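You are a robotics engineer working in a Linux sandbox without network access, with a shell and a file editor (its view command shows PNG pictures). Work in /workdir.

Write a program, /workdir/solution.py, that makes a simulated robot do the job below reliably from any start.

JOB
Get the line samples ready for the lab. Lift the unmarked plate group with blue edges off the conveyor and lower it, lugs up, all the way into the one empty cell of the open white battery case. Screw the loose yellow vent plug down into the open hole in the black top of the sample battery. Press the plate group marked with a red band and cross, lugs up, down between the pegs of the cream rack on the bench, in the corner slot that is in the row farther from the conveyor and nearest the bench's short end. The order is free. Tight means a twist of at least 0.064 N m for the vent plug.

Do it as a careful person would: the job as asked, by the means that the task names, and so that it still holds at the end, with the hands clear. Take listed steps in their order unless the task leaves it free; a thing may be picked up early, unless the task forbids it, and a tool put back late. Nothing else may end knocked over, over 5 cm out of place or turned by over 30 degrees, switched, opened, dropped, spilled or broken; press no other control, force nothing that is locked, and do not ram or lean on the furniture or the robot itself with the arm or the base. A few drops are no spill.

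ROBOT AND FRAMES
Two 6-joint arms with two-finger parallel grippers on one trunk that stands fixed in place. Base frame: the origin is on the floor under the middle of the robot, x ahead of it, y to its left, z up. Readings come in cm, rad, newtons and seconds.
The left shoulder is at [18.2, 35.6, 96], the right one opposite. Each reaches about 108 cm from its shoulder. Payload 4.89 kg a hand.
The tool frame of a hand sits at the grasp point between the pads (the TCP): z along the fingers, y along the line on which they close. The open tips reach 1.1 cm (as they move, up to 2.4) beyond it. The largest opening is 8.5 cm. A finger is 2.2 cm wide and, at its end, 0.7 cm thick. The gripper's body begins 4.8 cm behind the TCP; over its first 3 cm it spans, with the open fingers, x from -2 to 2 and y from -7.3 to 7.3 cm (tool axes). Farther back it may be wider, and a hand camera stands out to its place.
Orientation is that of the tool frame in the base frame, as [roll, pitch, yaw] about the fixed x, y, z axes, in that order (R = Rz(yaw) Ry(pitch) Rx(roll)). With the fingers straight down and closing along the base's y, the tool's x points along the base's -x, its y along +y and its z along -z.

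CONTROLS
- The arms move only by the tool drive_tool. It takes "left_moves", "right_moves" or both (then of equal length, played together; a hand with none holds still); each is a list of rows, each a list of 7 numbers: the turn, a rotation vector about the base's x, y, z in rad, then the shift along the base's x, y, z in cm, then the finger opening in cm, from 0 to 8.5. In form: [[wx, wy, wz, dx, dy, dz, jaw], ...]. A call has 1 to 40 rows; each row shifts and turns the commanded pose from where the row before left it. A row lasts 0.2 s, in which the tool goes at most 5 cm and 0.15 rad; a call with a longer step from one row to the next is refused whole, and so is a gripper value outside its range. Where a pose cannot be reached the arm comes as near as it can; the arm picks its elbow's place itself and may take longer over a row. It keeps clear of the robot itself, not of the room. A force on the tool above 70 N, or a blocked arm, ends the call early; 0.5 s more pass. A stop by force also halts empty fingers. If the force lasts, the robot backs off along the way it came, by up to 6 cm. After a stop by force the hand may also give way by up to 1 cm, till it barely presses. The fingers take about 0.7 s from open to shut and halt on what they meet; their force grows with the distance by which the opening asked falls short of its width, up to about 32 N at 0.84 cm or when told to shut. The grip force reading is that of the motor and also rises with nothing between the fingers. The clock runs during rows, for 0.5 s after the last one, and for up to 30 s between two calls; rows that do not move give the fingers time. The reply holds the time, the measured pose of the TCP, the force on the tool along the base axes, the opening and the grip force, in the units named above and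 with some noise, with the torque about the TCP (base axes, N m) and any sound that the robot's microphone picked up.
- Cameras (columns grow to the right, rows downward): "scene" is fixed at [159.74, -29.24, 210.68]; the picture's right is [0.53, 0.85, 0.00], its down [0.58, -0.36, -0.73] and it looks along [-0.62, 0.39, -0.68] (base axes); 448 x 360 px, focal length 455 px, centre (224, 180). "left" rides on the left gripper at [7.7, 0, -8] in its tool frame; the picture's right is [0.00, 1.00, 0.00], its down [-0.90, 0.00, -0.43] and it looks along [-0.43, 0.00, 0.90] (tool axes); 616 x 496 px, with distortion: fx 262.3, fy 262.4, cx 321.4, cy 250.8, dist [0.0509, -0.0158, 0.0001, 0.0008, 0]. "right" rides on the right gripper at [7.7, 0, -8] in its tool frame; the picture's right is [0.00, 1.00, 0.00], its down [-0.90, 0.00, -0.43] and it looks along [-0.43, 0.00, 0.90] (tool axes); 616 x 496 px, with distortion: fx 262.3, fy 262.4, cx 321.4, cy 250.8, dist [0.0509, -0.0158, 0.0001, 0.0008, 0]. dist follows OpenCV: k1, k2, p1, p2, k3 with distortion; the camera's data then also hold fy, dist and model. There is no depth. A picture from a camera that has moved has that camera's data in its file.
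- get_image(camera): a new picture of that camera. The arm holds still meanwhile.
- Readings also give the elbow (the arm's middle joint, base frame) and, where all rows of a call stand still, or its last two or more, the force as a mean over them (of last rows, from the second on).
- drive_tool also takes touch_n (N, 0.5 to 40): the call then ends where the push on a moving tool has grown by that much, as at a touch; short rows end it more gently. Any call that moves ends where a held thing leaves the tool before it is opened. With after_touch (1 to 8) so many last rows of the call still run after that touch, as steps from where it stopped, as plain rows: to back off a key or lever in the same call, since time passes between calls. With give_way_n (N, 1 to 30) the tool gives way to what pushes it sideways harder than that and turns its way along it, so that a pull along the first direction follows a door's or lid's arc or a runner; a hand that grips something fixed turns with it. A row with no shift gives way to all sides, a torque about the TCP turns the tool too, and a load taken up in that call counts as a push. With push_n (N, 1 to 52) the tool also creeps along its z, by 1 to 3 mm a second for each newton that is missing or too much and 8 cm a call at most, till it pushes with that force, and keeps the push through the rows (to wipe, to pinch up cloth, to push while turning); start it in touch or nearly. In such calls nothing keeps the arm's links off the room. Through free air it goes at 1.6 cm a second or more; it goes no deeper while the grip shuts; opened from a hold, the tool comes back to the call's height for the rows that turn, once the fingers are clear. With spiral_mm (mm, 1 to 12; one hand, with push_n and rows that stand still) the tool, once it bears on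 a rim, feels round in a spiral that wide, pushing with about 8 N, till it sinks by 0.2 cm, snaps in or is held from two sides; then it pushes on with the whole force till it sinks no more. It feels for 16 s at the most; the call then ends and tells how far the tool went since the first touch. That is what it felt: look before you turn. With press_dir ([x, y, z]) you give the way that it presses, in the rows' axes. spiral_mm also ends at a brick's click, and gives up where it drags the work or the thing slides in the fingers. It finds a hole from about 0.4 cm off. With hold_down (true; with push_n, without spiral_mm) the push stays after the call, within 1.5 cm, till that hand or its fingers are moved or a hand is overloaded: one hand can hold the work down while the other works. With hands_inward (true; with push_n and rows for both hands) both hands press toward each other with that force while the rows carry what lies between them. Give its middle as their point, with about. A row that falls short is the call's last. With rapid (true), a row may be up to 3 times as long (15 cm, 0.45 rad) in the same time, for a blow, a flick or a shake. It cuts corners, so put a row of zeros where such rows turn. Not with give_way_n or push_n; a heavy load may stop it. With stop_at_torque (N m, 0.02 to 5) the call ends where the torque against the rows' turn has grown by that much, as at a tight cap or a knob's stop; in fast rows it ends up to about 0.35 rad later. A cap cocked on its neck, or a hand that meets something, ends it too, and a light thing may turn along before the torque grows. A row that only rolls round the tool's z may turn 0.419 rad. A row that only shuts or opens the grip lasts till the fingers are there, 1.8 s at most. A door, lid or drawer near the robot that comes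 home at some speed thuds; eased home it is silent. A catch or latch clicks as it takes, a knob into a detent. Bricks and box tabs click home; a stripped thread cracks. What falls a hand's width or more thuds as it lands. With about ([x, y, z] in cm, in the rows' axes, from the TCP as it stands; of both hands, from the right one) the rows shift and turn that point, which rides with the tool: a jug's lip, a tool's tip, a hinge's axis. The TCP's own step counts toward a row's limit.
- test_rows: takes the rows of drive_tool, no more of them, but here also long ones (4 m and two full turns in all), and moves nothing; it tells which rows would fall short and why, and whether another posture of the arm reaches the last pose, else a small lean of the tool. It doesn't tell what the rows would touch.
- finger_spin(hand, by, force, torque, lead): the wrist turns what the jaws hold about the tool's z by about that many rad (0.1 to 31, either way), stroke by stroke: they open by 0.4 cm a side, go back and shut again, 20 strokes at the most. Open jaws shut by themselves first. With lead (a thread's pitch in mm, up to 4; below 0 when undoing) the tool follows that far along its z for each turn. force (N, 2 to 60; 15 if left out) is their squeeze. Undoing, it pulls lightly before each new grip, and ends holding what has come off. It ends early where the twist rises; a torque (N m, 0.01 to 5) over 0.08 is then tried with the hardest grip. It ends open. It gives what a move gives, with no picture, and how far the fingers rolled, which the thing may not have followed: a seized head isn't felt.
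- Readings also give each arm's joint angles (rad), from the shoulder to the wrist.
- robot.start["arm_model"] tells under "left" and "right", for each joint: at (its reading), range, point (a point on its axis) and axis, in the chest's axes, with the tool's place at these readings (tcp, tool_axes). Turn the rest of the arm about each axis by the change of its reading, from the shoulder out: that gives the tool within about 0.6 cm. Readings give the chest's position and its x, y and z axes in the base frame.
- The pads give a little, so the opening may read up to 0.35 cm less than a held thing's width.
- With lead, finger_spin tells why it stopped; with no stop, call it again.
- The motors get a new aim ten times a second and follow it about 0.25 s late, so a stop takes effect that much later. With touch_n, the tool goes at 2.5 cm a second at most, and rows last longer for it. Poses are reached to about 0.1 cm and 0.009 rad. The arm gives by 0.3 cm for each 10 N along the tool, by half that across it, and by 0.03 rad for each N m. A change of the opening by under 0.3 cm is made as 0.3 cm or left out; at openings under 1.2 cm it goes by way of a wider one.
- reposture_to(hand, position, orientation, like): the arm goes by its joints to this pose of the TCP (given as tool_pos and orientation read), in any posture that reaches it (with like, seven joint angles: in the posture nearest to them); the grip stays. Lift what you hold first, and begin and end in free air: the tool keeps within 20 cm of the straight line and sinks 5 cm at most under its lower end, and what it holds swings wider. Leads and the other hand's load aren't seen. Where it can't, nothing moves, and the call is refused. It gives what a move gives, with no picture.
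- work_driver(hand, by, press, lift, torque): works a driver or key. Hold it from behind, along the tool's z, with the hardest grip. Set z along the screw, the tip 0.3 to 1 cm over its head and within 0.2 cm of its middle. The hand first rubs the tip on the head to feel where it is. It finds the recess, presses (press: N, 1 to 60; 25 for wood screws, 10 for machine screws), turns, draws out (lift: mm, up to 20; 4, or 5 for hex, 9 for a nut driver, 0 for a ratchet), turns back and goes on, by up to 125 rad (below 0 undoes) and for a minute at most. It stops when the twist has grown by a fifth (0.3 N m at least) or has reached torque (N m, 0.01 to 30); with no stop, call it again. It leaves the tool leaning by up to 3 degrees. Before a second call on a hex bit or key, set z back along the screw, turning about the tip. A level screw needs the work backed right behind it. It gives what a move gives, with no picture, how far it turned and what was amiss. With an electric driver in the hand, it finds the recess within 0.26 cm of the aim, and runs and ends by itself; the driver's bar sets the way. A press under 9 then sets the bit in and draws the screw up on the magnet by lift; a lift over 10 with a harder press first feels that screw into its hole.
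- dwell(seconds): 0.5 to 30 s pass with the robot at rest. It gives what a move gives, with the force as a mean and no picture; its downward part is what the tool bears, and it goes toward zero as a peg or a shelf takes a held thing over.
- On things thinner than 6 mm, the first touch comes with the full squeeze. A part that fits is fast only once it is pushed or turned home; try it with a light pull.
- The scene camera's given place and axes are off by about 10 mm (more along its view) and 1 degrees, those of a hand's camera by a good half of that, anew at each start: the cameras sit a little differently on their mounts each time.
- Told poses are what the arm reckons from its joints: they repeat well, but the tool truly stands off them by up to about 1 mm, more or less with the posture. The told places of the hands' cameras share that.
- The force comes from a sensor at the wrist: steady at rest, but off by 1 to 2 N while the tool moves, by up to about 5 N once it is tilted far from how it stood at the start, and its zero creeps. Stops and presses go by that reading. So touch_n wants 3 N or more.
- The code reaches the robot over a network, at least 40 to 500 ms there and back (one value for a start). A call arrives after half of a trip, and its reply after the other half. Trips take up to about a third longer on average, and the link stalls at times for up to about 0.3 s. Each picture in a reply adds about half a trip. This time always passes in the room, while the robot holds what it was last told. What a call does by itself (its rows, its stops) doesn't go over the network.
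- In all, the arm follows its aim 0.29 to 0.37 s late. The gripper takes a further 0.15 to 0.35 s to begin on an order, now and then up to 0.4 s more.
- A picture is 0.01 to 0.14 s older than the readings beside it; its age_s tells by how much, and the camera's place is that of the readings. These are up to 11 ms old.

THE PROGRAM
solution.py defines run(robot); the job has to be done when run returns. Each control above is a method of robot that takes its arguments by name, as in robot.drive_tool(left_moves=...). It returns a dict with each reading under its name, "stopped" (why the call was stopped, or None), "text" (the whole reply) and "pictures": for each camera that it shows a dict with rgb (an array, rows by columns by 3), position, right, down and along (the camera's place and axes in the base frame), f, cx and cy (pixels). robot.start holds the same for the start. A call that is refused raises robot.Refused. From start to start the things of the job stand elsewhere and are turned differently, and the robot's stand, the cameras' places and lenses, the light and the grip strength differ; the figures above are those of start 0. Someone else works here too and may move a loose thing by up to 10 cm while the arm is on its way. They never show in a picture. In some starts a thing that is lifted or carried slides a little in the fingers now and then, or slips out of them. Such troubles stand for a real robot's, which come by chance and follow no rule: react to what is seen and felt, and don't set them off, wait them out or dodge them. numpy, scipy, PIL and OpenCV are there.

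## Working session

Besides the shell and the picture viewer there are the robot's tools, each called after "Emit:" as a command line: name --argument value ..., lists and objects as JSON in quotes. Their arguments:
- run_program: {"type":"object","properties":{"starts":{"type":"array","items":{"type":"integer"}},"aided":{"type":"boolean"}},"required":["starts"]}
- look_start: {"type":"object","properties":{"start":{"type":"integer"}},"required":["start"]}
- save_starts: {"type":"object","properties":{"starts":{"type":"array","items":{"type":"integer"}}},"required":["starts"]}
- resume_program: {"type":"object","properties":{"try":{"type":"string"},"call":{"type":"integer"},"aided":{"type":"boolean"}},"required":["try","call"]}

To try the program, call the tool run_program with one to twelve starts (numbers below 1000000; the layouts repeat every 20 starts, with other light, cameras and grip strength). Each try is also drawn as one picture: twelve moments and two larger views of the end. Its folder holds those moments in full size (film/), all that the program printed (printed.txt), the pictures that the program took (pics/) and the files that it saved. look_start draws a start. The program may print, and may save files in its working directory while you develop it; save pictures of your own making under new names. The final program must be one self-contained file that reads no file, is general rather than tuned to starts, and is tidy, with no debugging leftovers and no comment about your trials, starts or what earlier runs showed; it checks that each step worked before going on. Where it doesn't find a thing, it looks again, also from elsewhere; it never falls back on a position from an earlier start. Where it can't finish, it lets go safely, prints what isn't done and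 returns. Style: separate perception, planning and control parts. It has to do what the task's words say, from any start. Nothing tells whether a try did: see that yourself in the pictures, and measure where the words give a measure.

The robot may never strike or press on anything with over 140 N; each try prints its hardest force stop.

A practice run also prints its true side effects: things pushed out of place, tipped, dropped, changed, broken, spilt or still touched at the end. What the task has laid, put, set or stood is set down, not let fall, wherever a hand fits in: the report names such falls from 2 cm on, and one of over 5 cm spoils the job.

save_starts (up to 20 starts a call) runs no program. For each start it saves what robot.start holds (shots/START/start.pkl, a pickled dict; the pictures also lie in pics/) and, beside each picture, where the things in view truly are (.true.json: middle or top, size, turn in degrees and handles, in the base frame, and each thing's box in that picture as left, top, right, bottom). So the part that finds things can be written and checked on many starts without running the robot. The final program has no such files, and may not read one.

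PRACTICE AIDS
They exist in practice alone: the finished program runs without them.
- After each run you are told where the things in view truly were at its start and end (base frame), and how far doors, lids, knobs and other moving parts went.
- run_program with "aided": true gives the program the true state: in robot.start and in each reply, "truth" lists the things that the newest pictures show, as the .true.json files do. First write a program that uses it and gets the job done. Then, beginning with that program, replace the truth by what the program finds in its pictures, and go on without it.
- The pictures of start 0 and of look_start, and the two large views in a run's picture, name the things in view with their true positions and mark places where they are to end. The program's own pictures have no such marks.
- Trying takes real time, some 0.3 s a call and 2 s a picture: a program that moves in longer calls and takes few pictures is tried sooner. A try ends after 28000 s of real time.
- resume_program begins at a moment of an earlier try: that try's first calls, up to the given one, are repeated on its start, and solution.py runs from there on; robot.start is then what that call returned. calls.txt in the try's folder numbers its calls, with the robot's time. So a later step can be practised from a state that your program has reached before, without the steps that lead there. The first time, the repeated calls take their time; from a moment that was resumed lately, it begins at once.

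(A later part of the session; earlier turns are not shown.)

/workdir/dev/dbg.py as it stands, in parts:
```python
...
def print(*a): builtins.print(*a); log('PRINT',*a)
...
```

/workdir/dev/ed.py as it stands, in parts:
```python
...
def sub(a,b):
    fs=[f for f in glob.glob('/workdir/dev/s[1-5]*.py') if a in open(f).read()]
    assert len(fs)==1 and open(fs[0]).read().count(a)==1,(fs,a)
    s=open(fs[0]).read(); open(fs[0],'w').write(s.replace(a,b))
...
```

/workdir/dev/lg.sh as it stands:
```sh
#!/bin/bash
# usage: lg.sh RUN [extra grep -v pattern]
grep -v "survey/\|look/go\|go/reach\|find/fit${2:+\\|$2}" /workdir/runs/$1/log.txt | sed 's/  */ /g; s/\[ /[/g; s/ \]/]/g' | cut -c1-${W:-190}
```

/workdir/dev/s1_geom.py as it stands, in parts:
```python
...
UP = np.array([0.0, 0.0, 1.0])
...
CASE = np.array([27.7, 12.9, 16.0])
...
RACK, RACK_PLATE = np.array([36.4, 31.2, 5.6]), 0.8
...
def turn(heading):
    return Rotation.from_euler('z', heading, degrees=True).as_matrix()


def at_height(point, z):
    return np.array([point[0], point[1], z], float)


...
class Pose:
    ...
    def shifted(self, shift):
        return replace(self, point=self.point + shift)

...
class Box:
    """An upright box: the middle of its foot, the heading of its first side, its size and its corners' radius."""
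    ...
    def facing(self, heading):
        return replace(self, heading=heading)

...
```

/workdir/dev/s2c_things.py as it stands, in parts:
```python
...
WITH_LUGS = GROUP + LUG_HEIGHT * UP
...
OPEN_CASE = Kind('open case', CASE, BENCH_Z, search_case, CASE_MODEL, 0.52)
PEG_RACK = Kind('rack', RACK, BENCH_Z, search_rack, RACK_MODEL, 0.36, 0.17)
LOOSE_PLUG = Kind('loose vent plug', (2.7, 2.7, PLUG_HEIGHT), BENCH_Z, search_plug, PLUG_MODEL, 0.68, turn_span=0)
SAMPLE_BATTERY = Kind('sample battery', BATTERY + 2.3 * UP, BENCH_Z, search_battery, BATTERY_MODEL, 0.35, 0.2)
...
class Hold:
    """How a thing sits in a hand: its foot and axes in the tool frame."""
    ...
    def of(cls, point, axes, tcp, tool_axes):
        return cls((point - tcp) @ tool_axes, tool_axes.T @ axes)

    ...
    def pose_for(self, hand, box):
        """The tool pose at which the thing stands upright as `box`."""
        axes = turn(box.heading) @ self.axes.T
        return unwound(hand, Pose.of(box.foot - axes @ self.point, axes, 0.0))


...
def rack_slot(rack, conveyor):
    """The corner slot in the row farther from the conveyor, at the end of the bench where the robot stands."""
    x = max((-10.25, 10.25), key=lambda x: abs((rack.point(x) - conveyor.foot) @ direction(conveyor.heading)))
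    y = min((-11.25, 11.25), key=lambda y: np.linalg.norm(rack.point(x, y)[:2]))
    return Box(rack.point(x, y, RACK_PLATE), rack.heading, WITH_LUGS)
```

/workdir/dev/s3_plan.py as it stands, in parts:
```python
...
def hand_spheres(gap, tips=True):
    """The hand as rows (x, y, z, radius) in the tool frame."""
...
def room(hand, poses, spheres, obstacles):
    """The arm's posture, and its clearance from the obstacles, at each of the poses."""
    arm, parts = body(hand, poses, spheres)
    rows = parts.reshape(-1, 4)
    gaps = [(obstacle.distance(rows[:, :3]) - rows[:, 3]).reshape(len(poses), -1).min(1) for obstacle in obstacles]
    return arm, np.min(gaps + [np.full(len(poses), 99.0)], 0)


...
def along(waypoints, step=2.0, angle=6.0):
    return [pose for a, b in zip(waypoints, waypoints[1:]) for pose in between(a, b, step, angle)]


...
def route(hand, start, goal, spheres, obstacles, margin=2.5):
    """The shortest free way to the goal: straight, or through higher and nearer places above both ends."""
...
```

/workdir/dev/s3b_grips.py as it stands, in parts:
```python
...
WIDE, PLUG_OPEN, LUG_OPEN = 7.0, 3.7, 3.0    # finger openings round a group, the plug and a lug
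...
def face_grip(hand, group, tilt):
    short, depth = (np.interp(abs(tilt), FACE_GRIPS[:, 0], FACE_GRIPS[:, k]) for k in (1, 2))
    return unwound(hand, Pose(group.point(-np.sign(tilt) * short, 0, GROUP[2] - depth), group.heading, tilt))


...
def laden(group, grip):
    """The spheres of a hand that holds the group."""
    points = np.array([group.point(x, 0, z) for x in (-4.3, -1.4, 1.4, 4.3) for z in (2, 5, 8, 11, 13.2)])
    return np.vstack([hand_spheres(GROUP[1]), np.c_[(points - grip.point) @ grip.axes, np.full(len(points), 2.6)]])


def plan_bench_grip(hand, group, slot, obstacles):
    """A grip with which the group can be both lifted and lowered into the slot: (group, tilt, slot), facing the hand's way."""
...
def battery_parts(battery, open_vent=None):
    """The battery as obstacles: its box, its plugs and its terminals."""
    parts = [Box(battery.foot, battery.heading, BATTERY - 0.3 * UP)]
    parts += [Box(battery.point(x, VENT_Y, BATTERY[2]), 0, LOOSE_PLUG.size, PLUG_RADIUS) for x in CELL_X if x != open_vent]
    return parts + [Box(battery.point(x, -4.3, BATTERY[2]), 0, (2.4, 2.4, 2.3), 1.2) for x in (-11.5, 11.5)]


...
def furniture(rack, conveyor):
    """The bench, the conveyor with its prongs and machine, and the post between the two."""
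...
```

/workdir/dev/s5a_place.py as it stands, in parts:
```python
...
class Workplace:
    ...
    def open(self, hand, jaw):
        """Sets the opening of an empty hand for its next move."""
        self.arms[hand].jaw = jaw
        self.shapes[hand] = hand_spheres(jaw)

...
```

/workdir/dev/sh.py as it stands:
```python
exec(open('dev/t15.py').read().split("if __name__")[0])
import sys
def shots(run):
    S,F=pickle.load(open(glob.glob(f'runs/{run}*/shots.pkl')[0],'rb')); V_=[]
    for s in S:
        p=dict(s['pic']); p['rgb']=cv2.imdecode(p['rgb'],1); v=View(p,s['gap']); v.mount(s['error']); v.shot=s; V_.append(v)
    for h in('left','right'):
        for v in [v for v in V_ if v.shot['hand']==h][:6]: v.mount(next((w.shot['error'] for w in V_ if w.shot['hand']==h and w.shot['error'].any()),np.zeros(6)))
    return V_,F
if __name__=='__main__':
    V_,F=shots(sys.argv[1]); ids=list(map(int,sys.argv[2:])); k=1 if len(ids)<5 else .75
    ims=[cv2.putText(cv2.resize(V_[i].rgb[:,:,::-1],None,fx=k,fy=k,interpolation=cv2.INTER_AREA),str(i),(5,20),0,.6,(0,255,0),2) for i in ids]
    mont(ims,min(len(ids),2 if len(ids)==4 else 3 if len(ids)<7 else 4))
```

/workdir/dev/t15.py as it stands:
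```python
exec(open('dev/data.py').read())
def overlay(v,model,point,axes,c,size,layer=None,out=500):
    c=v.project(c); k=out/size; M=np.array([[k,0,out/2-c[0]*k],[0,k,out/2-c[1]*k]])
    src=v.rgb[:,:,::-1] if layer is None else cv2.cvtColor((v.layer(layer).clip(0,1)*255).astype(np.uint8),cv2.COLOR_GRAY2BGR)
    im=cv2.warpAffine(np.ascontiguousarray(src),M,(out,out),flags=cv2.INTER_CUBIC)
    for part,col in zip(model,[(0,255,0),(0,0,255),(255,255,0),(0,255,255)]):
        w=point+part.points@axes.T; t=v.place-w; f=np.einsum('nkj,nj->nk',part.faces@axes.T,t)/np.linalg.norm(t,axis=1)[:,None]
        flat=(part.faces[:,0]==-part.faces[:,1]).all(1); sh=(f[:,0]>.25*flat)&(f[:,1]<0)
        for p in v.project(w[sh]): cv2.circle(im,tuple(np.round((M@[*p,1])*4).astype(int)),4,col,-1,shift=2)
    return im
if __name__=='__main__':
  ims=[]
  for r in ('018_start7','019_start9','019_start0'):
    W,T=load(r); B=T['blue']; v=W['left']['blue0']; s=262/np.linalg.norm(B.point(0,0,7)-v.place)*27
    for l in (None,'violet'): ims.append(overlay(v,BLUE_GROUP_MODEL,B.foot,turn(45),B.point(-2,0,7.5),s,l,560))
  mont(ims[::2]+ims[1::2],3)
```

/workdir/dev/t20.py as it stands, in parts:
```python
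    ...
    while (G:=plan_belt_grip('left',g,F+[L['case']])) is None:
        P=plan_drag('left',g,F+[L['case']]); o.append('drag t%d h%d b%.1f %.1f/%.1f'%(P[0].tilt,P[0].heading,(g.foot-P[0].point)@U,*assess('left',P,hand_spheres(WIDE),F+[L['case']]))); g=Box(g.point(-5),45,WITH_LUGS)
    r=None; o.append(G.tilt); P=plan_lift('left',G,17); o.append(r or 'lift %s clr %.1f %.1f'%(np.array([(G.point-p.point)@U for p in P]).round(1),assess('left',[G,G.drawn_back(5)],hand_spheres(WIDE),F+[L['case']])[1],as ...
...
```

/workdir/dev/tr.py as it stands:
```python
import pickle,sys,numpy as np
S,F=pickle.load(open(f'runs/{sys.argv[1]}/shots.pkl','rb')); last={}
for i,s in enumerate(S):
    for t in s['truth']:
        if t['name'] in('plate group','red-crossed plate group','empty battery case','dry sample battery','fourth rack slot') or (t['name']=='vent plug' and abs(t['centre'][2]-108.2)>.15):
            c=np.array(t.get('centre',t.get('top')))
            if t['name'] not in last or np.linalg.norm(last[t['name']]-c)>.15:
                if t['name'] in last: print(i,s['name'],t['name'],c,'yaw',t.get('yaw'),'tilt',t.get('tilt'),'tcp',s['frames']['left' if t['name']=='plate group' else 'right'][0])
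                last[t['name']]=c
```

```bash
cd /workdir; python dev/sh.py 024_start4 16 17; sed -n 40,43p runs/024_start4/calls.txt | cut -c1-1500; ls runs/024_start4/film | head -20
```

```text
40 110.7 s drive_tool
41 119.9 s drive_tool
42 121.1 s drive_tool
43 121.5 s get_image
00_0s.png
01_51s.png
02_83s.png
03_111s.png
04_147s.png
05_183s.png
06_237s.png
07_299s.png
08_369s.png
09_457s.png
10_570s.png
11_679s.png
```

View /workdir/v/a.png

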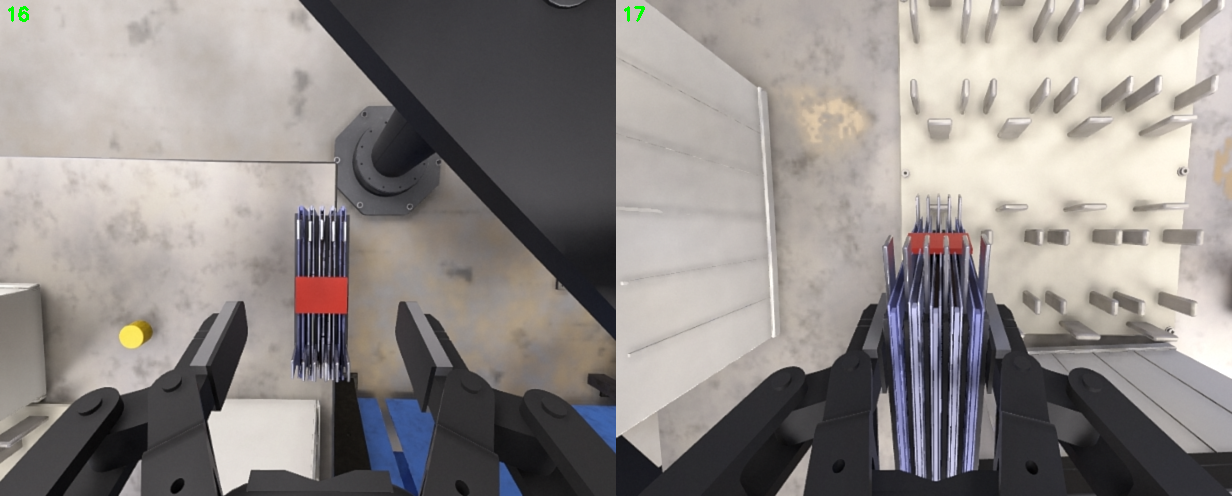

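```bash
cd /workdir; cat > dev/t30.py <<'E'
import sys,glob
exec(''.join(open(f).read() for f in sorted(glob.glob('/workdir/dev/s[1-5]*.py'))))
np.set_printoptions(precision=2,suppress=True,linewidth=200)
B=lambda x,y,z,h,s:Box(np.array([x,y,z],float),h,np.array(s))
places={PEG_RACK:B(97.82,-1.96,90,45.5,RACK),SAMPLE_BATTERY:B(81.3,-21.9,90,-46,SAMPLE_BATTERY.size),OPEN_CASE:B(68.3,20.8,90,45,CASE),LOOSE_PLUG:B(62.9,-4.9,90,0,LOOSE_PLUG.size)}
conv=B(107.5,54.2,92,45,WITH_LUGS)
obs=furniture(places[PEG_RACK],conv)+[p for k,b in places.items() for p in (battery_parts(b) if k is SAMPLE_BATTERY else [b])]
g=B(42.1,4.6,90,45.4,WITH_LUGS); slot=rack_slot(places[PEG_RACK],conv)
for h in(0,180):
  for t in (20,-20,15,-15,35):
    for nm,box in(('src',g),('dst',slot)):
        box=box.facing(box.heading+h)
        poses=[face_grip('right',box,t).shifted(z*UP) for z in range(0,12,2)]
        arm,c=room('right',poses,hand_spheres(WIDE),obs); print(h,t,nm,'%.1f %.1f'%(arm.slack.min(),c.min()),end=' | ')
    print()
g,tilt,slot=plan_bench_grip('right',g,slot,obs); print(g,tilt,slot)
grip=face_grip('right',g,tilt); sh=laden(g,grip)
hold=Hold.of(g.foot,turn(g.heading),grip.point,grip.axes)
goal=hold.pose_for('right',replace(slot,foot=at_height(slot.foot,98.6)))
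start=grip.shifted(10*UP)
w=route('right',start,goal,sh,obs); print(w)
P=along([start]+w,2.5,6)
arm,c=room('right',P,sh,obs)
for p,s,k in zip(P,arm.slack,c): print(p.point,'%.0f'%p.heading,'%.1f %.1f'%(s,k))
E
python dev/t30.py; grep -n "case\b\|empty bat" runs/024_start4/log.txt | head -3
```

```text
0 20 src 28.9 10.7 | 0 20 dst 4.6 -0.6 | 
0 -20 src 11.0 7.8 | 0 -20 dst -13.0 5.4 | 
0 15 src 26.6 10.7 | 0 15 dst 2.4 -0.1 | 
0 -15 src 13.0 8.6 | 0 -15 dst -10.9 5.4 | 
0 35 src 35.3 11.5 | 0 35 dst 10.5 -2.5 | 
180 20 src -99.0 3.3 | 180 20 dst -13.0 5.4 | 
180 -20 src -99.0 10.7 | 180 -20 dst 4.6 1.6 | 
180 15 src -99.0 4.2 | 180 15 dst -10.9 5.4 | 
180 -15 src -99.0 10.7 | 180 -15 dst 2.4 2.4 | 
180 35 src -99.0 1.7 | 180 35 dst -18.9 6.2 | 
Box(foot=array([42.1,  4.6, 90. ]), heading=45.4, size=array([11.8,  3.8, 15.1]), rounding=0.0) -20 Box(foot=array([82.61, -1.39, 90.8 ]), heading=225.5, size=array([11.8,  3.8, 15.1]), rounding=0.0)
[Pose(point=array([ 78.87,  -3.47, 127.  ]), heading=np.float64(-134.50000000000003), tilt=-19.999999999999996), Pose(point=array([ 82.4,  -1.6, 119. ]), heading=np.float64(-134.50000000000003), tilt=-19.999999999999996), Pose(point=array([ 82.4,  -1.6, 110.6]), heading=np.float64(-134.50000000000003), tilt=-19.999999999999996)]
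[ 43.53   4.54 112.5 ] 39 10.4 8.6
[ 44.75   4.26 113.  ] 33 9.7 8.0
[ 45.97   3.99 113.5 ] 27 9.2 7.4
[ 47.18   3.71 114.  ] 21 8.6 6.9
[ 48.4    3.43 114.5 ] 15 8.1 6.4
[ 49.62   3.16 115.  ] 9 7.7 6.0
[ 50.84   2.88 115.5 ] 3 7.2 5.6
[ 52.06   2.6  116.  ] -3 6.9 5.2
[ 53.28   2.33 116.5 ] -9 6.6 4.9
[ 54.5    2.05 117.  ] -15 6.3 4.6
[ 55.71   1.78 117.5 ] -21 6.0 4.6
[ 56.93   1.5  118.  ] -27 5.8 4.9
[ 58.15   1.22 118.5 ] -33 5.6 4.9
[ 59.37   0.95 119.  ] -39 5.4 4.7
[ 60.59   0.67 119.5 ] -45 5.3 4.2
[ 61.81   0.4  120.  ] -51 5.1 3.6
[ 63.02   0.12 120.5 ] -57 5.0 3.2
[ 64.24  -0.16 121.  ] -63 4.9 3.1
[ 65.46  -0.43 121.5 ] -69 4.7 3.5
[ 66.68  -0.71 122.  ] -75 4.5 4.4
[ 67.9   -0.98 122.5 ] -81 4.4 5.6
[ 69.12  -1.26 123.  ] -87 4.1 5.9
[ 70.34  -1.54 123.5 ] -93 3.9 5.6
[ 71.55  -1.81 124.  ] -99 3.5 5.4
[ 72.77  -2.09 124.5 ] -105 3.1 5.3
[ 73.99  -2.37 125.  ] -111 2.7 5.3
[ 75.21  -2.64 125.5 ] -117 2.2 5.5
[ 76.43  -2.92 126.  ] -123 1.6 5.8
[ 77.65  -3.19 126.5 ] -129 0.9 6.1
[ 78.87  -3.47 127.  ] -135 0.2 6.6
[ 79.75  -3.   125.  ] -135 0.6 5.4
[ 80.63  -2.53 123.  ] -135 0.9 3.7
[ 81.52  -2.07 121.  ] -135 1.2 2.4
[ 82.4  -1.6 119. ] -135 1.5 1.9
[ 82.4  -1.6 116.9] -135 2.6 1.4
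[ 82.4  -1.6 114.8] -135 3.6 1.4
[ 82.4  -1.6 112.7] -135 4.7 1.4
[ 82.4  -1.6 110.6] -135 5.6 1.4
11:  fit find/fit [0, 1, 2, 3, 4, 5] [68.32 20.69 90.  ] 44.8 pitch -0.0 moved [0.18 0.08 0.  ] 0.85/0.74/361 ERR empty bat [-0.06 -0.1   0.  ] -0.2 tilt 0
26:  fit find/fit [6, 7, 8, 9, 10, 11] [68.32 20.71 90.  ] 44.9 pitch -0.0 moved [ 0.02 -0.08  0.  ] 0.81/0.10/1197 ERR empty bat [-0.05 -0.08  0.  ] -0.1 tilt 0
199:  fit refit/fit [81, 82] [68.32 20.71 90.  ] 45.0 pitch -0.0 moved [0. 0. 0.] 0.84/0.53/536 ERR empty bat [-0.05 -0.08  0.  ] 0.0 tilt 0
```

```bash
cd /workdir; W=200 dev/lg.sh 024_start12 'screw/' | grep -v "is_done\|recover/let" | sed -n '/plug into/,$p' | head -40;  python dev/tr.py 024_start12; for r in runs/02[1-4]_*; do grep -H -B1 -A1 "held thing left" $r/log.txt | sed 's/  */ /g; s/runs.//; s/log.txt.//; s/PRINT Trying to//; s/: the held thing.*//' | cut -c1-130; done
```

```text
PRINT Trying to screw the vent plug into the sample battery: no free way for the right hand.
 fit refit/fit [38, 39] [81.45 -40.03 90.] 135.4 pitch -0.0 moved [-0.02 0.02 0.] 0.59/0.54/377 ERR dry sampl [-0.05 -0.01 0.05] 0.4 tilt 0
PRINT Trying to screw the vent plug into the sample battery: no free way for the right hand.
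 fit refit/fit [42, 43] [81.45 -40. 90.] 135.4 pitch -0.0 moved [0.02 -0.02 0.] 0.60/0.57/377 ERR dry sampl [-0.03 -0.03 0.05] 0.4 tilt 0
PRINT Trying to screw the vent plug into the sample battery: no free way for the right hand.
 fit refit/fit [46, 47] [81.46 -40.01 90.] 135.4 pitch -0.0 moved [-0.02 -0. 0.] 0.60/0.58/375 ERR dry sampl [-0.05 -0.03 0.05] 0.4 tilt 0
PRINT Trying to screw the vent plug into the sample battery: no free way for the right hand.
 fit refit/fit [50, 51] [81.45 -40.03 90.] 135.4 pitch -0.0 moved [-0. 0.02 0.] 0.61/0.57/374 ERR dry sampl [-0.05 -0.01 0.05] 0.4 tilt 0
 fit refit/fit [52, 53] [72.46 10.21 90.] 45.0 pitch -0.0 moved [0.04 0. 0.] 0.88/0.85/525 ERR empty bat [0.05 -0.04 0.] 0.0 tilt 0
 fit refit/fit [54, 55] [111.07 50.69 92.] 45.5 pitch -0.0 moved [-0.02 0.04 0.] 0.82/0.79/298 ERR plate gro [0.11 0.01 0.05] 0.5 tilt 0
 fit confirm/fit [56] [111.09 50.56 92.] 44.6 pitch -0.0 moved [-0.08 -0.11 0.] 0.90/0.87/136 ERR plate gro [0.03 -0.09 0.05] -0.4 tilt 0
#182 399 l within_reach/take/move [107.14 46.79 104.44] 46/58.1 F [1.6 -0.7 2.2] T [-0.06 0.3 0.13] g 7.05 0.0 {'touch_n': 6} 
#183 401 l within_reach/take/grip [107.17 46.75 104.47] 45/58.2 F [3.5 0.1 3.5] T [-0.02 0.14 0.02] g 3.8 26.4 
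#184 404 l work/within_reach/move [103.49 42.92 104.84] 46/47.4 F [4.7 2.6 3.8] T [0.33 0.19 0.12] g 3.8 27.2 {'touch_n': 30} 
#185 407 l within_reach/let_go/grip [103.49 42.91 104.84] 46/47.4 F [2.1 -0.2 0.5] T [0.03 0.22 0.12] g 7.07 0.0 
#186 408 l let_go/back_off/move [101.31 40.66 108.32] 46/46.9 F [1.8 -1. 1.] T [0.08 0.25 0.12] g 7.07 0.0 
 fit refit/fit [57, 58] [107.2 46.7 92.] 45.6 pitch -0.0 moved [-0.2 0. 0.] 0.83/0.81/298 ERR plate gro [0. -0. 0.05] -0.4 tilt 0
 fit confirm/fit [59] [107.19 46.63 92.] 45.1 pitch -0.0 moved [-0.06 -0.04 0.] 0.87/0.83/116 ERR plate gro [-0.06 -0.04 0.05] -0.9 tilt 0
#194 418 l work/take/move [106.58 45.99 105.29] 46/53.0 F [2.2 -1.7 2.] T [0.04 0.3 0.26] g 7.07 0.1 {'touch_n': 6} 
#195 420 l work/take/grip [106.57 45.99 105.31] 46/53.1 F [0.6 -0.2 1.8] T [0.09 0.07 0.03] g 3.8 27.3 
#196 423 l work/lift/move [104.49 43.96 111.1] 46/53.0 F [0.8 -0.9 0.6] T [0.07 0.09 0.06] g 0.0 22.2 stopped in row 9 (left hand): the held thing left the tool; the commanded pose is now the 
PRINT Trying to lower the blue-edged plate group into the case: the left hand stopped in row 9 (left hand): the held thing left the tool; the commanded pose is now the measured one.
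#198 428 l let_go/back_off/move [99.46 38.79 122.18] 46/52.9 F [2.4 -0.4 0.4] T [0.05 0.24 0.15] g 6.99 0.1 
 fit refit/fit [60, 61] [72.44 10.19 90.] 45.0 pitch -0.0 moved [-0.02 0. 0.] 0.89/0.86/520 ERR empty bat [0.02 -0.04 0.] 0.0 tilt 0
 fit refit/fit [62, 63] [106.71 45.63 92.] 53.4 pitch -0.0 moved [-1.14 -0.24 0.] 0.77/0.71/274 ERR plate gro [0.04 0.01 0.05] -0.6 tilt 0
PRINT Trying to lower the blue-edged plate group into the case: no free way for the left hand.
 fit refit/fit [64, 65] [72.44 10.22 90.] 45.0 pitch -0.0 moved [0.02 0.02 0.] 0.89/0.86/519 ERR empty bat [0.05 -0.02 0.] 0.0 tilt 0
 fit refit/fit [66, 67] [106.7 45.62 92.] 53.4 pitch -0.0 moved [-0.02 -0. 0.] 0.76/0.66/293 ERR plate gro [0.02 0.01 0.05] -0.6 tilt 0
PRINT Trying to lower the blue-edged plate group into the case: no free way for the left hand.
 fit refit/fit [68, 69] [72.44 10.22 90.] 45.0 pitch -0.0 moved [0. 0. 0.] 0.88/0.84/520 ERR empty bat [0.05 -0.02 0.] 0.0 tilt 0
 fit refit/fit [70, 71] [106.7 45.62 92.] 53.3 pitch -0.0 moved [0. 0. 0.] 0.76/0.66/293 ERR plate gro [0.02 0.01 0.05] -0.7 tilt 0
PRINT Trying to lower the blue-edged plate group into the case: no free way for the left hand.
 fit refit/fit [72, 73] [72.44 10.22 90.] 45.0 pitch -0.0 moved [0. 0. 0.] 0.89/0.85/519 ERR empty bat [0.05 -0.02 0.] 0.0 tilt 0
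 fit refit/fit [74, 75] [106.69 45.6 92.] 53.1 pitch -0.0 moved [-0.02 -0. 0.] 0.76/0.66/297 ERR plate gro [-0. 0.01 0.05] -0.9 tilt 0
 fit confirm/fit [76] [107.06 45.29 92.] 48.9 pitch -0.0 moved [0.01 -0.49 0.] 0.81/0.74/155 ERR plate gro [0.01 -0.48 0.05] -5.1 tilt 0
#237 490 l within_reach/take/move [103.41 41.25 104.4] 53/47.8 F [0.4 -1. 2.] T [-0.03 0.14 0.04] g 6.99 0.0 {'touch_n': 6} 
#238 493 l within_reach/take/grip [103.43 41.24 104.41] 53/47.8 F [0.5 -0.5 1.6] T [0.05 0.07 -0.06] g 3.8 26.7 
#239 496 l work/within_reach/move [100.13 36.78 104.58] 53/37.7 F [1. 0.6 -0.8] T [0.32 0.04 0.26] g 3.8 27.3 {'touch_n': 30} 
#240 500 l within_reach/let_go/grip [100.1 36.76 104.57] 54/37.6 F [0.4 -1.4 1.7] T [0.07 0.13 0.05] g 7.07 0.1 
#241 501 l let_go/back_off/move [98.39 34.37 108.34] 53/37.1 F [1.7 -0.9 1.1] T [0.07 0.23 0.12] g 7.07 0.1 
17 work red-crossed plate group [ 86.3  -5.  103.8] yaw 46.0 tilt 1 tcp [ 86.06  -5.08 110.62]
18 is_done/locate/look red-crossed plate group [86.2 -5.  98.3] yaw 45.0 tilt 0 tcp [ 81.25  -4.45 113.59]
33 work vent plug [ 87.9 -49.6 111.7] yaw 47.0 tilt 0 tcp [ 87.9  -49.56 113.6 ]
57 within_reach/locate/look plate group [107.2  46.7  99.5] yaw 46.0 tilt 0 tcp [101.2   45.61 114.33]
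60 is_done/locate/look plate group [106.7  45.6  99.5] yaw 54.0 tilt 0 tcp [ 73.07   9.53 121.58]
77 within_reach/locate/look plate group [99.3 35.6 94.9] yaw 45.0 tilt 60 tcp [ 97.28  40.31 114.18]
021_start12/ lower the blue-edged plate group into the case: the blue-edged plate group does not show in the hand as it should.
021_start12/#196 391 l recover/back_off/move [ 72.73 11.12 121.74] -47/48.3 F [-13.5 -5.4 -4.7] T [ 0.35 -0.05 -0.28] g 1.48 26.9 
021_start12/PRINT Getting clear: the left hand stopped in row 12 (left hand)
021_start12/#197 395 l go/reach/move [ 38.37 55.34 129.67] 1/0.2 F [ 0.2 -1.7 1.1] T [0.25 0.04 0. ] g 0.0 22.2 
021_start4/#40 102 r work/lift/move [ 42.28 4.75 111.96] 46/-20.1 F [ 0.9 0.8 -13.1] T [-0.11 0.13 -0.03] g 3.8 26.1 
021_start4/#41 106 r go/reach/move [ 58.58 1.17 118.79] -34/-19.8 F [-0.5 0.5 -1. ] T [-0.02 -0.03 -0.01] g 0.0 17.6 stopped in ro
021_start4/ press the red-marked plate group into the rack: the right hand stopped in row 14 (right hand)
021_start4/#42 109 r recover/let_go/grip [ 58.6 1.2 118.8] -34/-19.7 F [-0.4 0.1 -1. ] T [ 0.02 -0.01 -0.02] g 7.0 0.0 
023_start2/#39 84 r work/take/grip [ 48.25 -1.98 101.98] 46/19.8 F [ 0.4 -1.1 0.2] T [ 0.12 0.05 -0.12] g 3.8 32.0 
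023_start2/#40 86 r work/lift/move [ 48.21 -1.98 109.26] 46/20.2 F [ 0.1 -0.6 -0.8] T [ 0.06 -0.02 0.01] g 0.0 25.8 stopped in row
023_start2/ press the red-marked plate group into the rack: the right hand stopped in row 9 (right hand)
023_start2/#41 89 r recover/let_go/grip [ 48.21 -1.98 109.27] 46/20.2 F [ 0.1 -0.3 -0.3] T [0.01 0.01 0.01] g 6.99 0.1 
023_start7/#245 552 l work/take/grip [106.28 45.71 105.19] 47/54.2 F [-0.6 1.4 -0.1] T [-0.1 -0.14 -0.16] g 3.8 35.5 
023_start7/#246 554 l work/lift/move [105.33 44.62 109.12] 47/53.9 F [-0.6 2.5 -0.6] T [-0.1 -0.16 -0.24] g 0.0 26.0 stopped in ro
023_start7/ lower the blue-edged plate group into the case: the left hand stopped in row 6 (left hand)
023_start7/#247 556 l recover/let_go/grip [105.34 44.61 109.11] 47/53.8 F [-0.7 1.8 -0.2] T [-0.07 -0.13 -0.2 ] g 7.0 0.1 
024_start10/#117 265 l work/take/grip [106.95 53.51 105.16] 45/52.4 F [2. 0.8 1.5] T [-0.18 0.17 -0.05] g 3.84 31.5 
024_start10/#118 267 l work/lift/move [105.72 52.17 109.31] 45/52.0 F [0.5 1.1 1.1] T [-0.21 0.2 -0.11] g 0.0 26.5 stopped in row 
024_start10/ lower the blue-edged plate group into the case: the left hand stopped in row 6 (left hand)
024_start10/#119 269 l recover/let_go/grip [105.71 52.18 109.28] 45/52.0 F [0.8 1.3 0.4] T [-0.17 0.19 -0.08] g 7.04 0.1 
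024_start11/#40 115 r work/lift/move [ 43.4 -1.74 112.01] 45/19.9 F [ 0.2 0.3 -12.2] T [-0.1 0.08 -0.05] g 3.8 24.7 
024_start11/#41 121 r go/reach/move [ 82.23 -1.69 111.25] 45/20.0 F [1.1 1.1 1.7] T [-0.11 0.08 -0.06] g 0.0 20.3 stopped in row 2
024_start11/ press the red-marked plate group into the rack: the right hand stopped in row 20 (right hand)
024_start11/#42 124 r recover/let_go/grip [ 82.22 -1.76 111.13] 45/19.9 F [0.3 0.6 0.3] T [-0.09 0.07 -0.05] g 7.0 0.1 
024_start12/#195 420 l work/take/grip [106.57 45.99 105.31] 46/53.1 F [ 0.6 -0.2 1.8] T [0.09 0.07 0.03] g 3.8 27.3 
024_start12/#196 423 l work/lift/move [104.49 43.96 111.1 ] 46/53.0 F [ 0.8 -0.9 0.6] T [0.07 0.09 0.06] g 0.0 22.2 stopped in row
024_start12/ lower the blue-edged plate group into the case: the left hand stopped in row 9 (left hand)
024_start12/#197 425 l recover/let_go/grip [104.49 43.93 111.12] 46/53.1 F [ 1.3 -0.5 1.2] T [-0.01 0.18 0.09] g 6.99 0.1 
024_start4/#164 385 r work/take/grip [62.91 -4.91 92.67] 73/5.1 F [0.4 0.2 2.4] T [ 0.05 -0.11 -0.03] g 2.64 26.0 
024_start4/#165 388 r work/lift/move [ 62.88 -4.96 103.7 ] 73/5.1 F [-0.4 -0.2 -0.9] T [ 0.06 -0.07 -0.03] g 0.0 21.6 stopped in r
024_start4/ screw the vent plug into the sample battery: the right hand stopped in row 12 (right hand)
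024_start4/#166 391 r recover/let_go/grip [ 62.9 -4.95 103.7 ] 73/5.0 F [-0.2 0.1 -0.6] T [ 0.01 -0.06 -0.03] g 4.76 0.1 
--
024_start4/#232 549 l work/take/grip [106.88 53.55 105.3 ] 45/52.2 F [1.2 0.1 1.5] T [-0.11 0.08 0.08] g 3.8 25.8 
024_start4/#233 551 l work/lift/move [105.77 52.35 109.23] 45/51.9 F [ 1.5 -0.2 0.1] T [0.01 0.08 0.09] g 0.0 17.5 stopped in row 
024_start4/ lower the blue-edged plate group into the case: the left hand stopped in row 6 (left hand)
024_start4/#234 554 l recover/let_go/grip [105.74 52.35 109.27] 45/51.9 F [ 1.2 -0.9 0. ] T [0.08 0.05 0.14] g 7.04 0.0 
024_start9/ fit confirm/fit [17] [101.24 -5.59 90. ] 45.4 pitch -0.0 moved [-0.12 0.12 0. ] 0.51/0.38/112 
024_start9/#43 113 r enter/reach/move [ 85.96 -5.22 109.2 ] 45/20.0 F [ 1.4 -1.1 -0.3] T [0.14 0.19 0.12] g 0.0 23.5 stopped in ro
024_start9/ press the red-marked plate group into the rack: the right hand stopped in row 2 (right hand)
024_start9/#44 116 r recover/let_go/grip [ 85.96 -5.21 109.22] 45/20.0 F [ 1. -1.1 -0.4] T [0.15 0.14 0.1 ] g 7.07 0.0 
```

```bash
cd /workdir; W=200 dev/lg.sh 024_start9 'screw/' | sed -n 4,20p; grep -h "measure_hold" runs/02[1-4]_*/log.txt | wc -l; for r in runs/02[1-4]_*; do grep -H -m1 "measure_hold.*red-cross" $r/log.txt;  grep -H -m1 "measure_hold.*plate gro" $r/log.txt; done | sed 's/  */ /g; s/runs.//; s/log.txt.//; s/fit measure_hold[^ ]* \[[^]]*\] \[[^]]*\]//' | cut -c1-150
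```

```text
 fit confirm/fit [16] [46.63 -5.67 90.] 45.0 pitch -0.0 moved [0. -0.02 0.] 0.68/0.62/136 ERR red-cross [-0.03 0.07 0.05] 0.0 tilt 0
#38 99 r work/take/move [46.45 -5.84 102.04] 45/20.1 F [0.7 -1.6 -0.1] T [0.21 0.11 0.11] g 7.0 0.1 {'touch_n': 6} 
#39 102 r work/take/grip [46.46 -5.85 102.05] 45/20.2 F [0.9 -0.9 2.9] T [0.15 0.19 0.11] g 3.8 28.7 
#40 105 r work/lift/move [46.34 -5.91 111.9] 45/19.8 F [0.8 -1. -12.8] T [0.15 0.12 0.07] g 3.8 28.5 
 fit measure_hold/<genexpr> [17] [86.2 -4.89 97.87] 45.3 pitch -0.2 moved [-0. -0.02 -0.7] 0.77/0.35/208 ERR red-cross [-0.02 0. -0.18] 0.3 tilt 0
 fit measure_hold/<genexpr> [17] [86.2 -4.89 97.87] 45.3 pitch -0.2 moved [0. -0.02 0.3] 0.77/0.36/208 ERR red-cross [-0.02 0. -0.18] 0.3 tilt 0
 fit measure_hold/<genexpr> [17] [86.2 -4.89 96.8] 45.3 pitch -0.2 moved [0. -0.02 0.23] 0.69/0.00/206 ERR red-cross [-0.02 0. -1.25] 0.3 tilt 0
 fit confirm/fit [17] [101.24 -5.59 90.] 45.4 pitch -0.0 moved [-0.12 0.12 0.] 0.51/0.38/112 
#43 113 r enter/reach/move [85.96 -5.22 109.2] 45/20.0 F [1.4 -1.1 -0.3] T [0.14 0.19 0.12] g 0.0 23.5 stopped in row 2 (right hand): the held thing left the tool; the commanded pose is now the
PRINT Trying to press the red-marked plate group into the rack: the right hand stopped in row 2 (right hand): the held thing left the tool; the commanded pose is now the measured one.
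#44 116 r recover/let_go/grip [85.96 -5.21 109.22] 45/20.0 F [1. -1.1 -0.4] T [0.15 0.14 0.1] g 7.07 0.0 
#45 118 r let_go/back_off/move [85.97 -5.21 112.05] 45/19.9 F [0.9 -1.3 -0.2] T [0.17 0.13 0.1] g 7.07 0.0 
 fit refit/fit [18, 19] [101.36 -5.62 90.] 45.4 pitch -0.0 moved [-0.06 0.02 0.] 0.42/0.18/308 
 fit is_done [18, 19] [86.15 -4.9 90.66] 45.4 pitch -0.0 moved [0.08 0.07 -0.14] 0.68/0.58/311 ERR red-cross [0.03 -0.04 -0.09] 0.4 tilt 0
 fit refit/fit [20, 21] [76.87 -25.9 90.] 144.3 pitch -0.0 moved [-0.04 0.02 0.] 0.59/0.48/412 ERR dry sampl [0.03 0.02 0.05] 0.3 tilt 0
 fit is_done [20, 21] [84.76 -34.37 107.4] 0.0 pitch -0.0 moved [0. 0. 0.] 0.00/0.00/48 
 fit refit/fit [22, 23] [66.39 -8.48 90.] 0.0 pitch -0.0 moved [0.02 -0.02 0.] 0.92/0.92/48 ERR vent plug [-0.11 0.02 0.] -45.0 tilt 0
86
021_start1/ fit work/measure_hold [17] [82.76 -1.28 98.56] 45.7 pitch -0.4 moved [ 0.2 0.03 -0.05] 0.81/0.57/204 ERR red-cross [0.08 0.03 0.01] 0.7 ti
021_start12/ fit work/measure_hold [17] [86.17 -5.07 97.67] 45.0 pitch 0.5 moved [-0.05 -0.05 -0.9 ] 0.71/0.46/230 ERR red-cross [-0. -0.01 -0.28] 0.0
021_start12/ fit line_up/measure_hold [54, 55, 56] [ 74.12 11.5 109.44] -45.4 pitch -1.4 moved [ 0.16 -0.01 0.35] 0.51/0.47/316 ERR plate gro [0.02 0.
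021_start7/ fit work/measure_hold [17] [86.29 -5.15 98.56] 45.5 pitch 0.6 moved [-0.05 -0.04 0.05] 0.83/0.57/210 ERR red-cross [ 0.03 -0.09 0.11] -0.5
023_start0/  45.2 pitch 0.0 moved [-0. -0.04 -0.17] 0.77/0.51/220 ERR red-cross [ 0.09 -0.11 -0.12] 0.2 tilt 0
023_start0/  -44.9 pitch -0.1 moved [ 0.2 -0.08 -0.33] 0.67/0.64/332 ERR plate gro [ 0.04 -0.11 -0.28] 0.1 tilt 0
023_start1/  45.3 pitch -0.7 moved [ 0.11 -0.01 0.57] 0.74/0.21/207 ERR red-cross [-0. 0.01 0.61] 0.3 tilt 1
023_start1/  -44.7 pitch -0.1 moved [-0.21 -0.07 -0.46] 0.64/0.62/305 ERR plate gro [-0.2 -0.08 -0.36] 0.3 tilt 0
023_start2/  45.8 pitch 0.3 moved [ 0.15 -0.02 0.04] 0.82/0.54/218 ERR red-cross [0.12 0.02 0.08] 0.8 tilt 0
023_start2/  -44.8 pitch -0.3 moved [ 0.15 -0.07 -0.26] 0.68/0.66/335 ERR plate gro [-0.1 -0.08 -0.25] 0.2 tilt 1
023_start3/  45.4 pitch -0.2 moved [-0.05 -0.04 0.13] 0.78/0.60/223 ERR red-cross [-0.04 0.09 0.16] 0.4 tilt 0
023_start3/  -45.1 pitch 0.4 moved [-0.21 -0.09 -0.09] 0.66/0.63/329 ERR plate gro [-0.16 -0.14 -0.1 ] -0.1 tilt 1
023_start5/  45.6 pitch 0.0 moved [ 0.05 0.02 -0.03] 0.82/0.53/207 ERR red-cross [ 0.05 0.08 -0.03] -0.4 tilt 0
023_start5/  -44.8 pitch -0.3 moved [ 0.05 -0. -0.43] 0.64/0.62/317 ERR plate gro [-0.17 -0.02 -0.36] 0.2 tilt 0
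023_start6/  45.3 pitch -0.2 moved [-0. -0.09 -0.03] 0.83/0.53/201 ERR red-cross [-0.01 -0.11 0.08] 0.3 tilt 0
023_start6/  -44.7 pitch 0.5 moved [-0.05 -0.04 -0.3 ] 0.67/0.64/331 ERR plate gro [ 0.07 -0.04 -0.32] 0.3 tilt 1
023_start7/  45.1 pitch -0.2 moved [-0. -0.07 0.03] 0.82/0.53/210 ERR red-cross [ 0.1 -0.06 0.04] 0.1 tilt 0
023_start7/  -44.7 pitch -1.5 moved [ 0.03 -0.01 -1.06] 0.71/0.68/351 ERR plate gro [-0.01 -0.07 -0.19] 0.3 tilt 2
023_start8/  45.3 pitch 0.1 moved [0. 0.04 0. ] 0.79/0.53/209 ERR red-cross [-0.06 -0.01 -0.02] 0.3 tilt 0
023_start8/  -44.9 pitch 0.4 moved [-0.05 -0.07 -0.4 ] 0.62/0.57/318 ERR plate gro [-0.06 0.08 -0.39] 0.1 tilt 0
024_start10/  45.2 pitch 0.1 moved [-0. -0.06 -0.17] 0.75/0.51/229 ERR red-cross [ 0.08 -0.04 -0.19] 0.2 tilt 0
024_start10/  -44.9 pitch -1.2 moved [ 0.09 -0.01 -0.73] 0.69/0.64/328 ERR plate gro [ 0.04 -0.09 -0.33] 0.1 tilt 1
024_start11/  -46.1 pitch -2.2 moved [ 0.27 -0.05 0.46] 0.49/0.44/313 ERR plate gro [-0.12 0.06 1.85] -0.1 tilt 2
024_start12/  45.7 pitch -0.6 moved [-0. -0.06 -0.37] 0.55/0.01/235 ERR red-cross [0.08 0.02 2. ] -0.3 tilt 1
024_start13/  45.4 pitch 0.7 moved [-0.1 -0.02 0.03] 0.70/0.33/239 ERR red-cross [ 0.09 -0. 0.04] 0.4 tilt 0
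024_start13/  -44.7 pitch 0.0 moved [-0.1 0. -0.3] 0.72/0.69/315 ERR plate gro [ 0.01 -0.06 -0.28] 0.3 tilt 0
024_start4/  -134.8 pitch -0.4 moved [-0.25 -0.26 -0.16] 0.14/0.00/29 ERR red-cross [-2.45 -0.36 0.45] 1.2 tilt 73
024_start4/  -44.6 pitch 0.2 moved [-0.15 -0.05 -0.3 ] 0.70/0.66/343 ERR plate gro [-0.12 -0.01 -0.28] 0.4 tilt 0
024_start9/  45.3 pitch -0.2 moved [-0. -0.02 -0.7 ] 0.77/0.35/208 ERR red-cross [-0.02 0. -0.18] 0.3 tilt 0
024_start9/  -45.3 pitch -1.5 moved [ 0.07 -0.06 0.63] 0.49/0.48/309 ERR plate gro [-0.11 -0.06 1.63] -0.3 tilt 2
```

```bash
cd /workdir; W=200 dev/lg.sh 024_start13 'screw/' | grep -A3 -B3 "battery does not" | head -24; W=200 dev/lg.sh 024_start12 'screw/' | grep -B8 -m1 "no free way for the right"; W=200 dev/lg.sh 024_start11 'screw/' | grep -B6 -m1 "met something"
```

```text
#64 144 r work/take/grip [59.45 -1.37 92.55] 117/0.1 F [-0.4 -0.1 0.1] T [0.02 -0.09 0.01] g 2.68 30.8 
#65 149 r work/lift/move [59.42 -1.41 113.59] 117/0.1 F [0.1 0.1 -0.4] T [-0.01 0.01 -0.03] g 2.68 30.6 
 fit confirm/fit [25] [79.05 -29.62 90.] 68.3 pitch -0.0 moved [1.91 -1.27 0.] 0.33/0.00/25 ERR dry sampl [1.91 -1.34 0.05] -0.7 tilt 0
PRINT Trying to screw the vent plug into the sample battery: the sample battery does not show where it stood.
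#69 166 r recover/put_back/move [59.47 -1.38 93.47] 118/-0.1 F [-0.4 0.2 0.3] T [-0.01 -0.06 0.] g 2.68 30.9 {'touch_n': 10} 
#70 167 r recover/put_back/move [59.5 -1.39 92.55] 118/-0.1 F [-0.7 0.2 2.] T [-0.01 -0.08 0.] g 2.68 30.9 {'touch_n': 10} TOUCH
#71 169 r put_back/let_go/grip [59.5 -1.39 92.55] 118/-0.1 F [-0.5 0.1 0.9] T [-0.01 -0.07 0.] g 4.68 0.0 
--
#84 195 r work/take/grip [59.46 -1.34 92.56] 117/0.1 F [-0.3 0. 0.6] T [0.01 -0.05 0.] g 2.68 30.9 
#85 200 r work/lift/move [59.41 -1.35 113.67] 117/-0.2 F [-0.3 -0.1 -0.2] T [0.01 -0.06 -0.01] g 2.68 30.8 
 fit confirm/fit [31] [78.81 -29.62 90.] 70.5 pitch -0.0 moved [1.76 -1.11 0.] 0.32/0.00/23 ERR dry sampl [1.77 -1.18 0.05] 1.5 tilt 0
PRINT Trying to screw the vent plug into the sample battery: the sample battery does not show where it stood.
#89 217 r recover/put_back/move [59.44 -1.36 93.51] 117/-0.5 F [-0.5 -0.1 0.7] T [0.03 -0.08 0.01] g 2.68 30.8 {'touch_n': 10} 
#90 218 r recover/put_back/move [59.48 -1.35 92.55] 117/-0.5 F [-0.1 -0.4 2.] T [0.03 -0.03 -0.01] g 2.68 30.6 {'touch_n': 10} TOUCH
#91 220 r put_back/let_go/grip [59.47 -1.35 92.55] 117/-0.5 F [-0.4 -0.1 1.] T [0.01 -0.05 0.] g 4.68 0.0 
--
#104 246 r work/take/grip [59.51 -1.39 92.58] 117/-0.2 F [-0.7 0. 0.5] T [0.01 -0.11 0.01] g 2.68 31.2 
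#105 252 r work/lift/move [59.52 -1.41 113.66] 117/0.3 F [-0.5 -0.1 -0.4] T [0.03 -0.08 -0.01] g 2.68 30.7 
 fit confirm/fit [37] [78.8 -29.62 90.] 70.7 pitch -0.0 moved [1.78 -1.11 0.] 0.33/0.00/23 ERR dry sampl [1.77 -1.18 0.05] 1.7 tilt 0
PRINT Trying to screw the vent plug into the sample battery: the sample battery does not show where it stood.
#109 268 r recover/put_back/move [59.58 -1.39 93.55] 117/0.3 F [-0.4 0. 0.5] T [-0.02 -0.07 0.01] g 2.68 31.1 {'touch_n': 10} 
#110 270 r recover/put_back/move [59.57 -1.39 92.59] 117/0.3 F [-0.9 0.1 1.4] T [-0.01 -0.08 0.01] g 2.68 30.7 {'touch_n': 10} TOUCH
#111 272 r put_back/let_go/grip [59.56 -1.39 92.59] 117/0.3 F [-0.6 -0.1 0.5] T [0.01 -0.1 0.01] g 4.68 0.2 
--
#117 277 r work/screw [87.95 -49.59 110.4] 27/4.8 F [0.2 -0.4 0.1] T [0.07 0.05 0.01] g 3.69 0.0 
#119 283 r work/screw [87.94 -49.54 110.44] -42/4.9 F [1. 2.9 0.5] T [0.08 0.04 0.35] g 2.68 21.5 
#123 292 r work/screw [87.93 -49.62 110.43] 27/4.9 F [-0.3 0.4 0.5] T [-0.05 -0.02 0.] g 3.69 0.1 
#125 298 r work/screw [87.97 -49.59 110.45] -42/4.8 F [1.3 1.8 0.9] T [0.04 -0.02 0.26] g 2.68 21.3 
#129 304 r work/let_go/grip [87.97 -49.59 110.46] -43/4.8 F [-0.5 -0.2 0.4] T [0.04 -0.04 0.01] g 3.69 0.0 
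#130 306 r let_go/back_off/move [87.96 -49.58 114.44] -43/4.8 F [-0.1 -0.2 0.] T [0.05 0.01 -0.01] g 3.69 0.0 
 fit refit/fit [34, 35] [81.45 -40. 90.] 135.4 pitch -0.0 moved [0.02 -0.02 0.] 0.60/0.58/364 ERR dry sampl [-0.03 -0.03 0.05] 0.4 tilt 0
 fit is_done [34, 35] [87.95 -49.66 107.21] 0.0 pitch -0.0 moved [0.02 -0.08 -0.19] 0.60/0.60/41 ERR vent plug [-0.05 -0.06 -0.19] 42.0 tilt 0
PRINT Trying to screw the vent plug into the sample battery: no free way for the right hand.
 fit is_done [65, 66] [82.82 -2.45 90.14] 45.5 pitch -0.0 moved [-0.56 -0.84 -0.66] 0.06/0.00/314 
 fit refit/fit [67, 68] [82.81 -34.91 90.] -46.5 pitch -0.0 moved [0.06 -0.04 0.] 0.58/0.53/401 ERR dry sampl [-0.06 -0.07 0.05] -0.5 tilt 0
 fit is_done [67, 68] [76.64 -25.11 107.4] 0.0 pitch -0.0 moved [0. 0. 0.] 0.00/0.00/45 
 fit refit/fit [69, 70] [62.38 -5.3 90.] 0.0 pitch -0.0 moved [-0.43 -0.37 0.] 0.76/0.77/48 ERR vent plug [-0.12 -0. 0.] -43.0 tilt 0
 fit confirm/fit [71] [62.42 -5.35 90.] 0.0 pitch -0.0 moved [0.04 -0.04 0.] 0.73/0.73/24 ERR vent plug [-0.08 -0.05 0.] -43.0 tilt 0
#157 370 r work/take/move [62.36 -5.34 96.71] 103/-0.0 F [-1. -0.7 1.6] T [0.01 0.04 -0.02] g 4.68 0.0 {'touch_n': 6} TOUCH
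PRINT Trying to screw the vent plug into the sample battery: the fingers met something on their way to the loose vent plug.
```

```bash
cd /workdir; python dev/sh.py 024_start12 34 35 62 63 77 9; cat dev/sh.py
```

```text
exec(open('dev/t15.py').read().split("if __name__")[0])
import sys
def shots(run):
    S,F=pickle.load(open(glob.glob(f'runs/{run}*/shots.pkl')[0],'rb')); V_=[]
    for s in S:
        p=dict(s['pic']); p['rgb']=cv2.imdecode(p['rgb'],1); v=View(p,s['gap']); v.mount(s['error']); v.shot=s; V_.append(v)
    for h in('left','right'):
        for v in [v for v in V_ if v.shot['hand']==h][:6]: v.mount(next((w.shot['error'] for w in V_ if w.shot['hand']==h and w.shot['error'].any()),np.zeros(6)))
    return V_,F
if __name__=='__main__':
    V_,F=shots(sys.argv[1]); ids=list(map(int,sys.argv[2:])); k=1 if len(ids)<5 else .75
    ims=[cv2.putText(cv2.resize(V_[i].rgb[:,:,::-1],None,fx=k,fy=k,interpolation=cv2.INTER_AREA),str(i),(5,20),0,.6,(0,255,0),2) for i in ids]
    mont(ims,min(len(ids),2 if len(ids)==4 else 3 if len(ids)<7 else 4))
```

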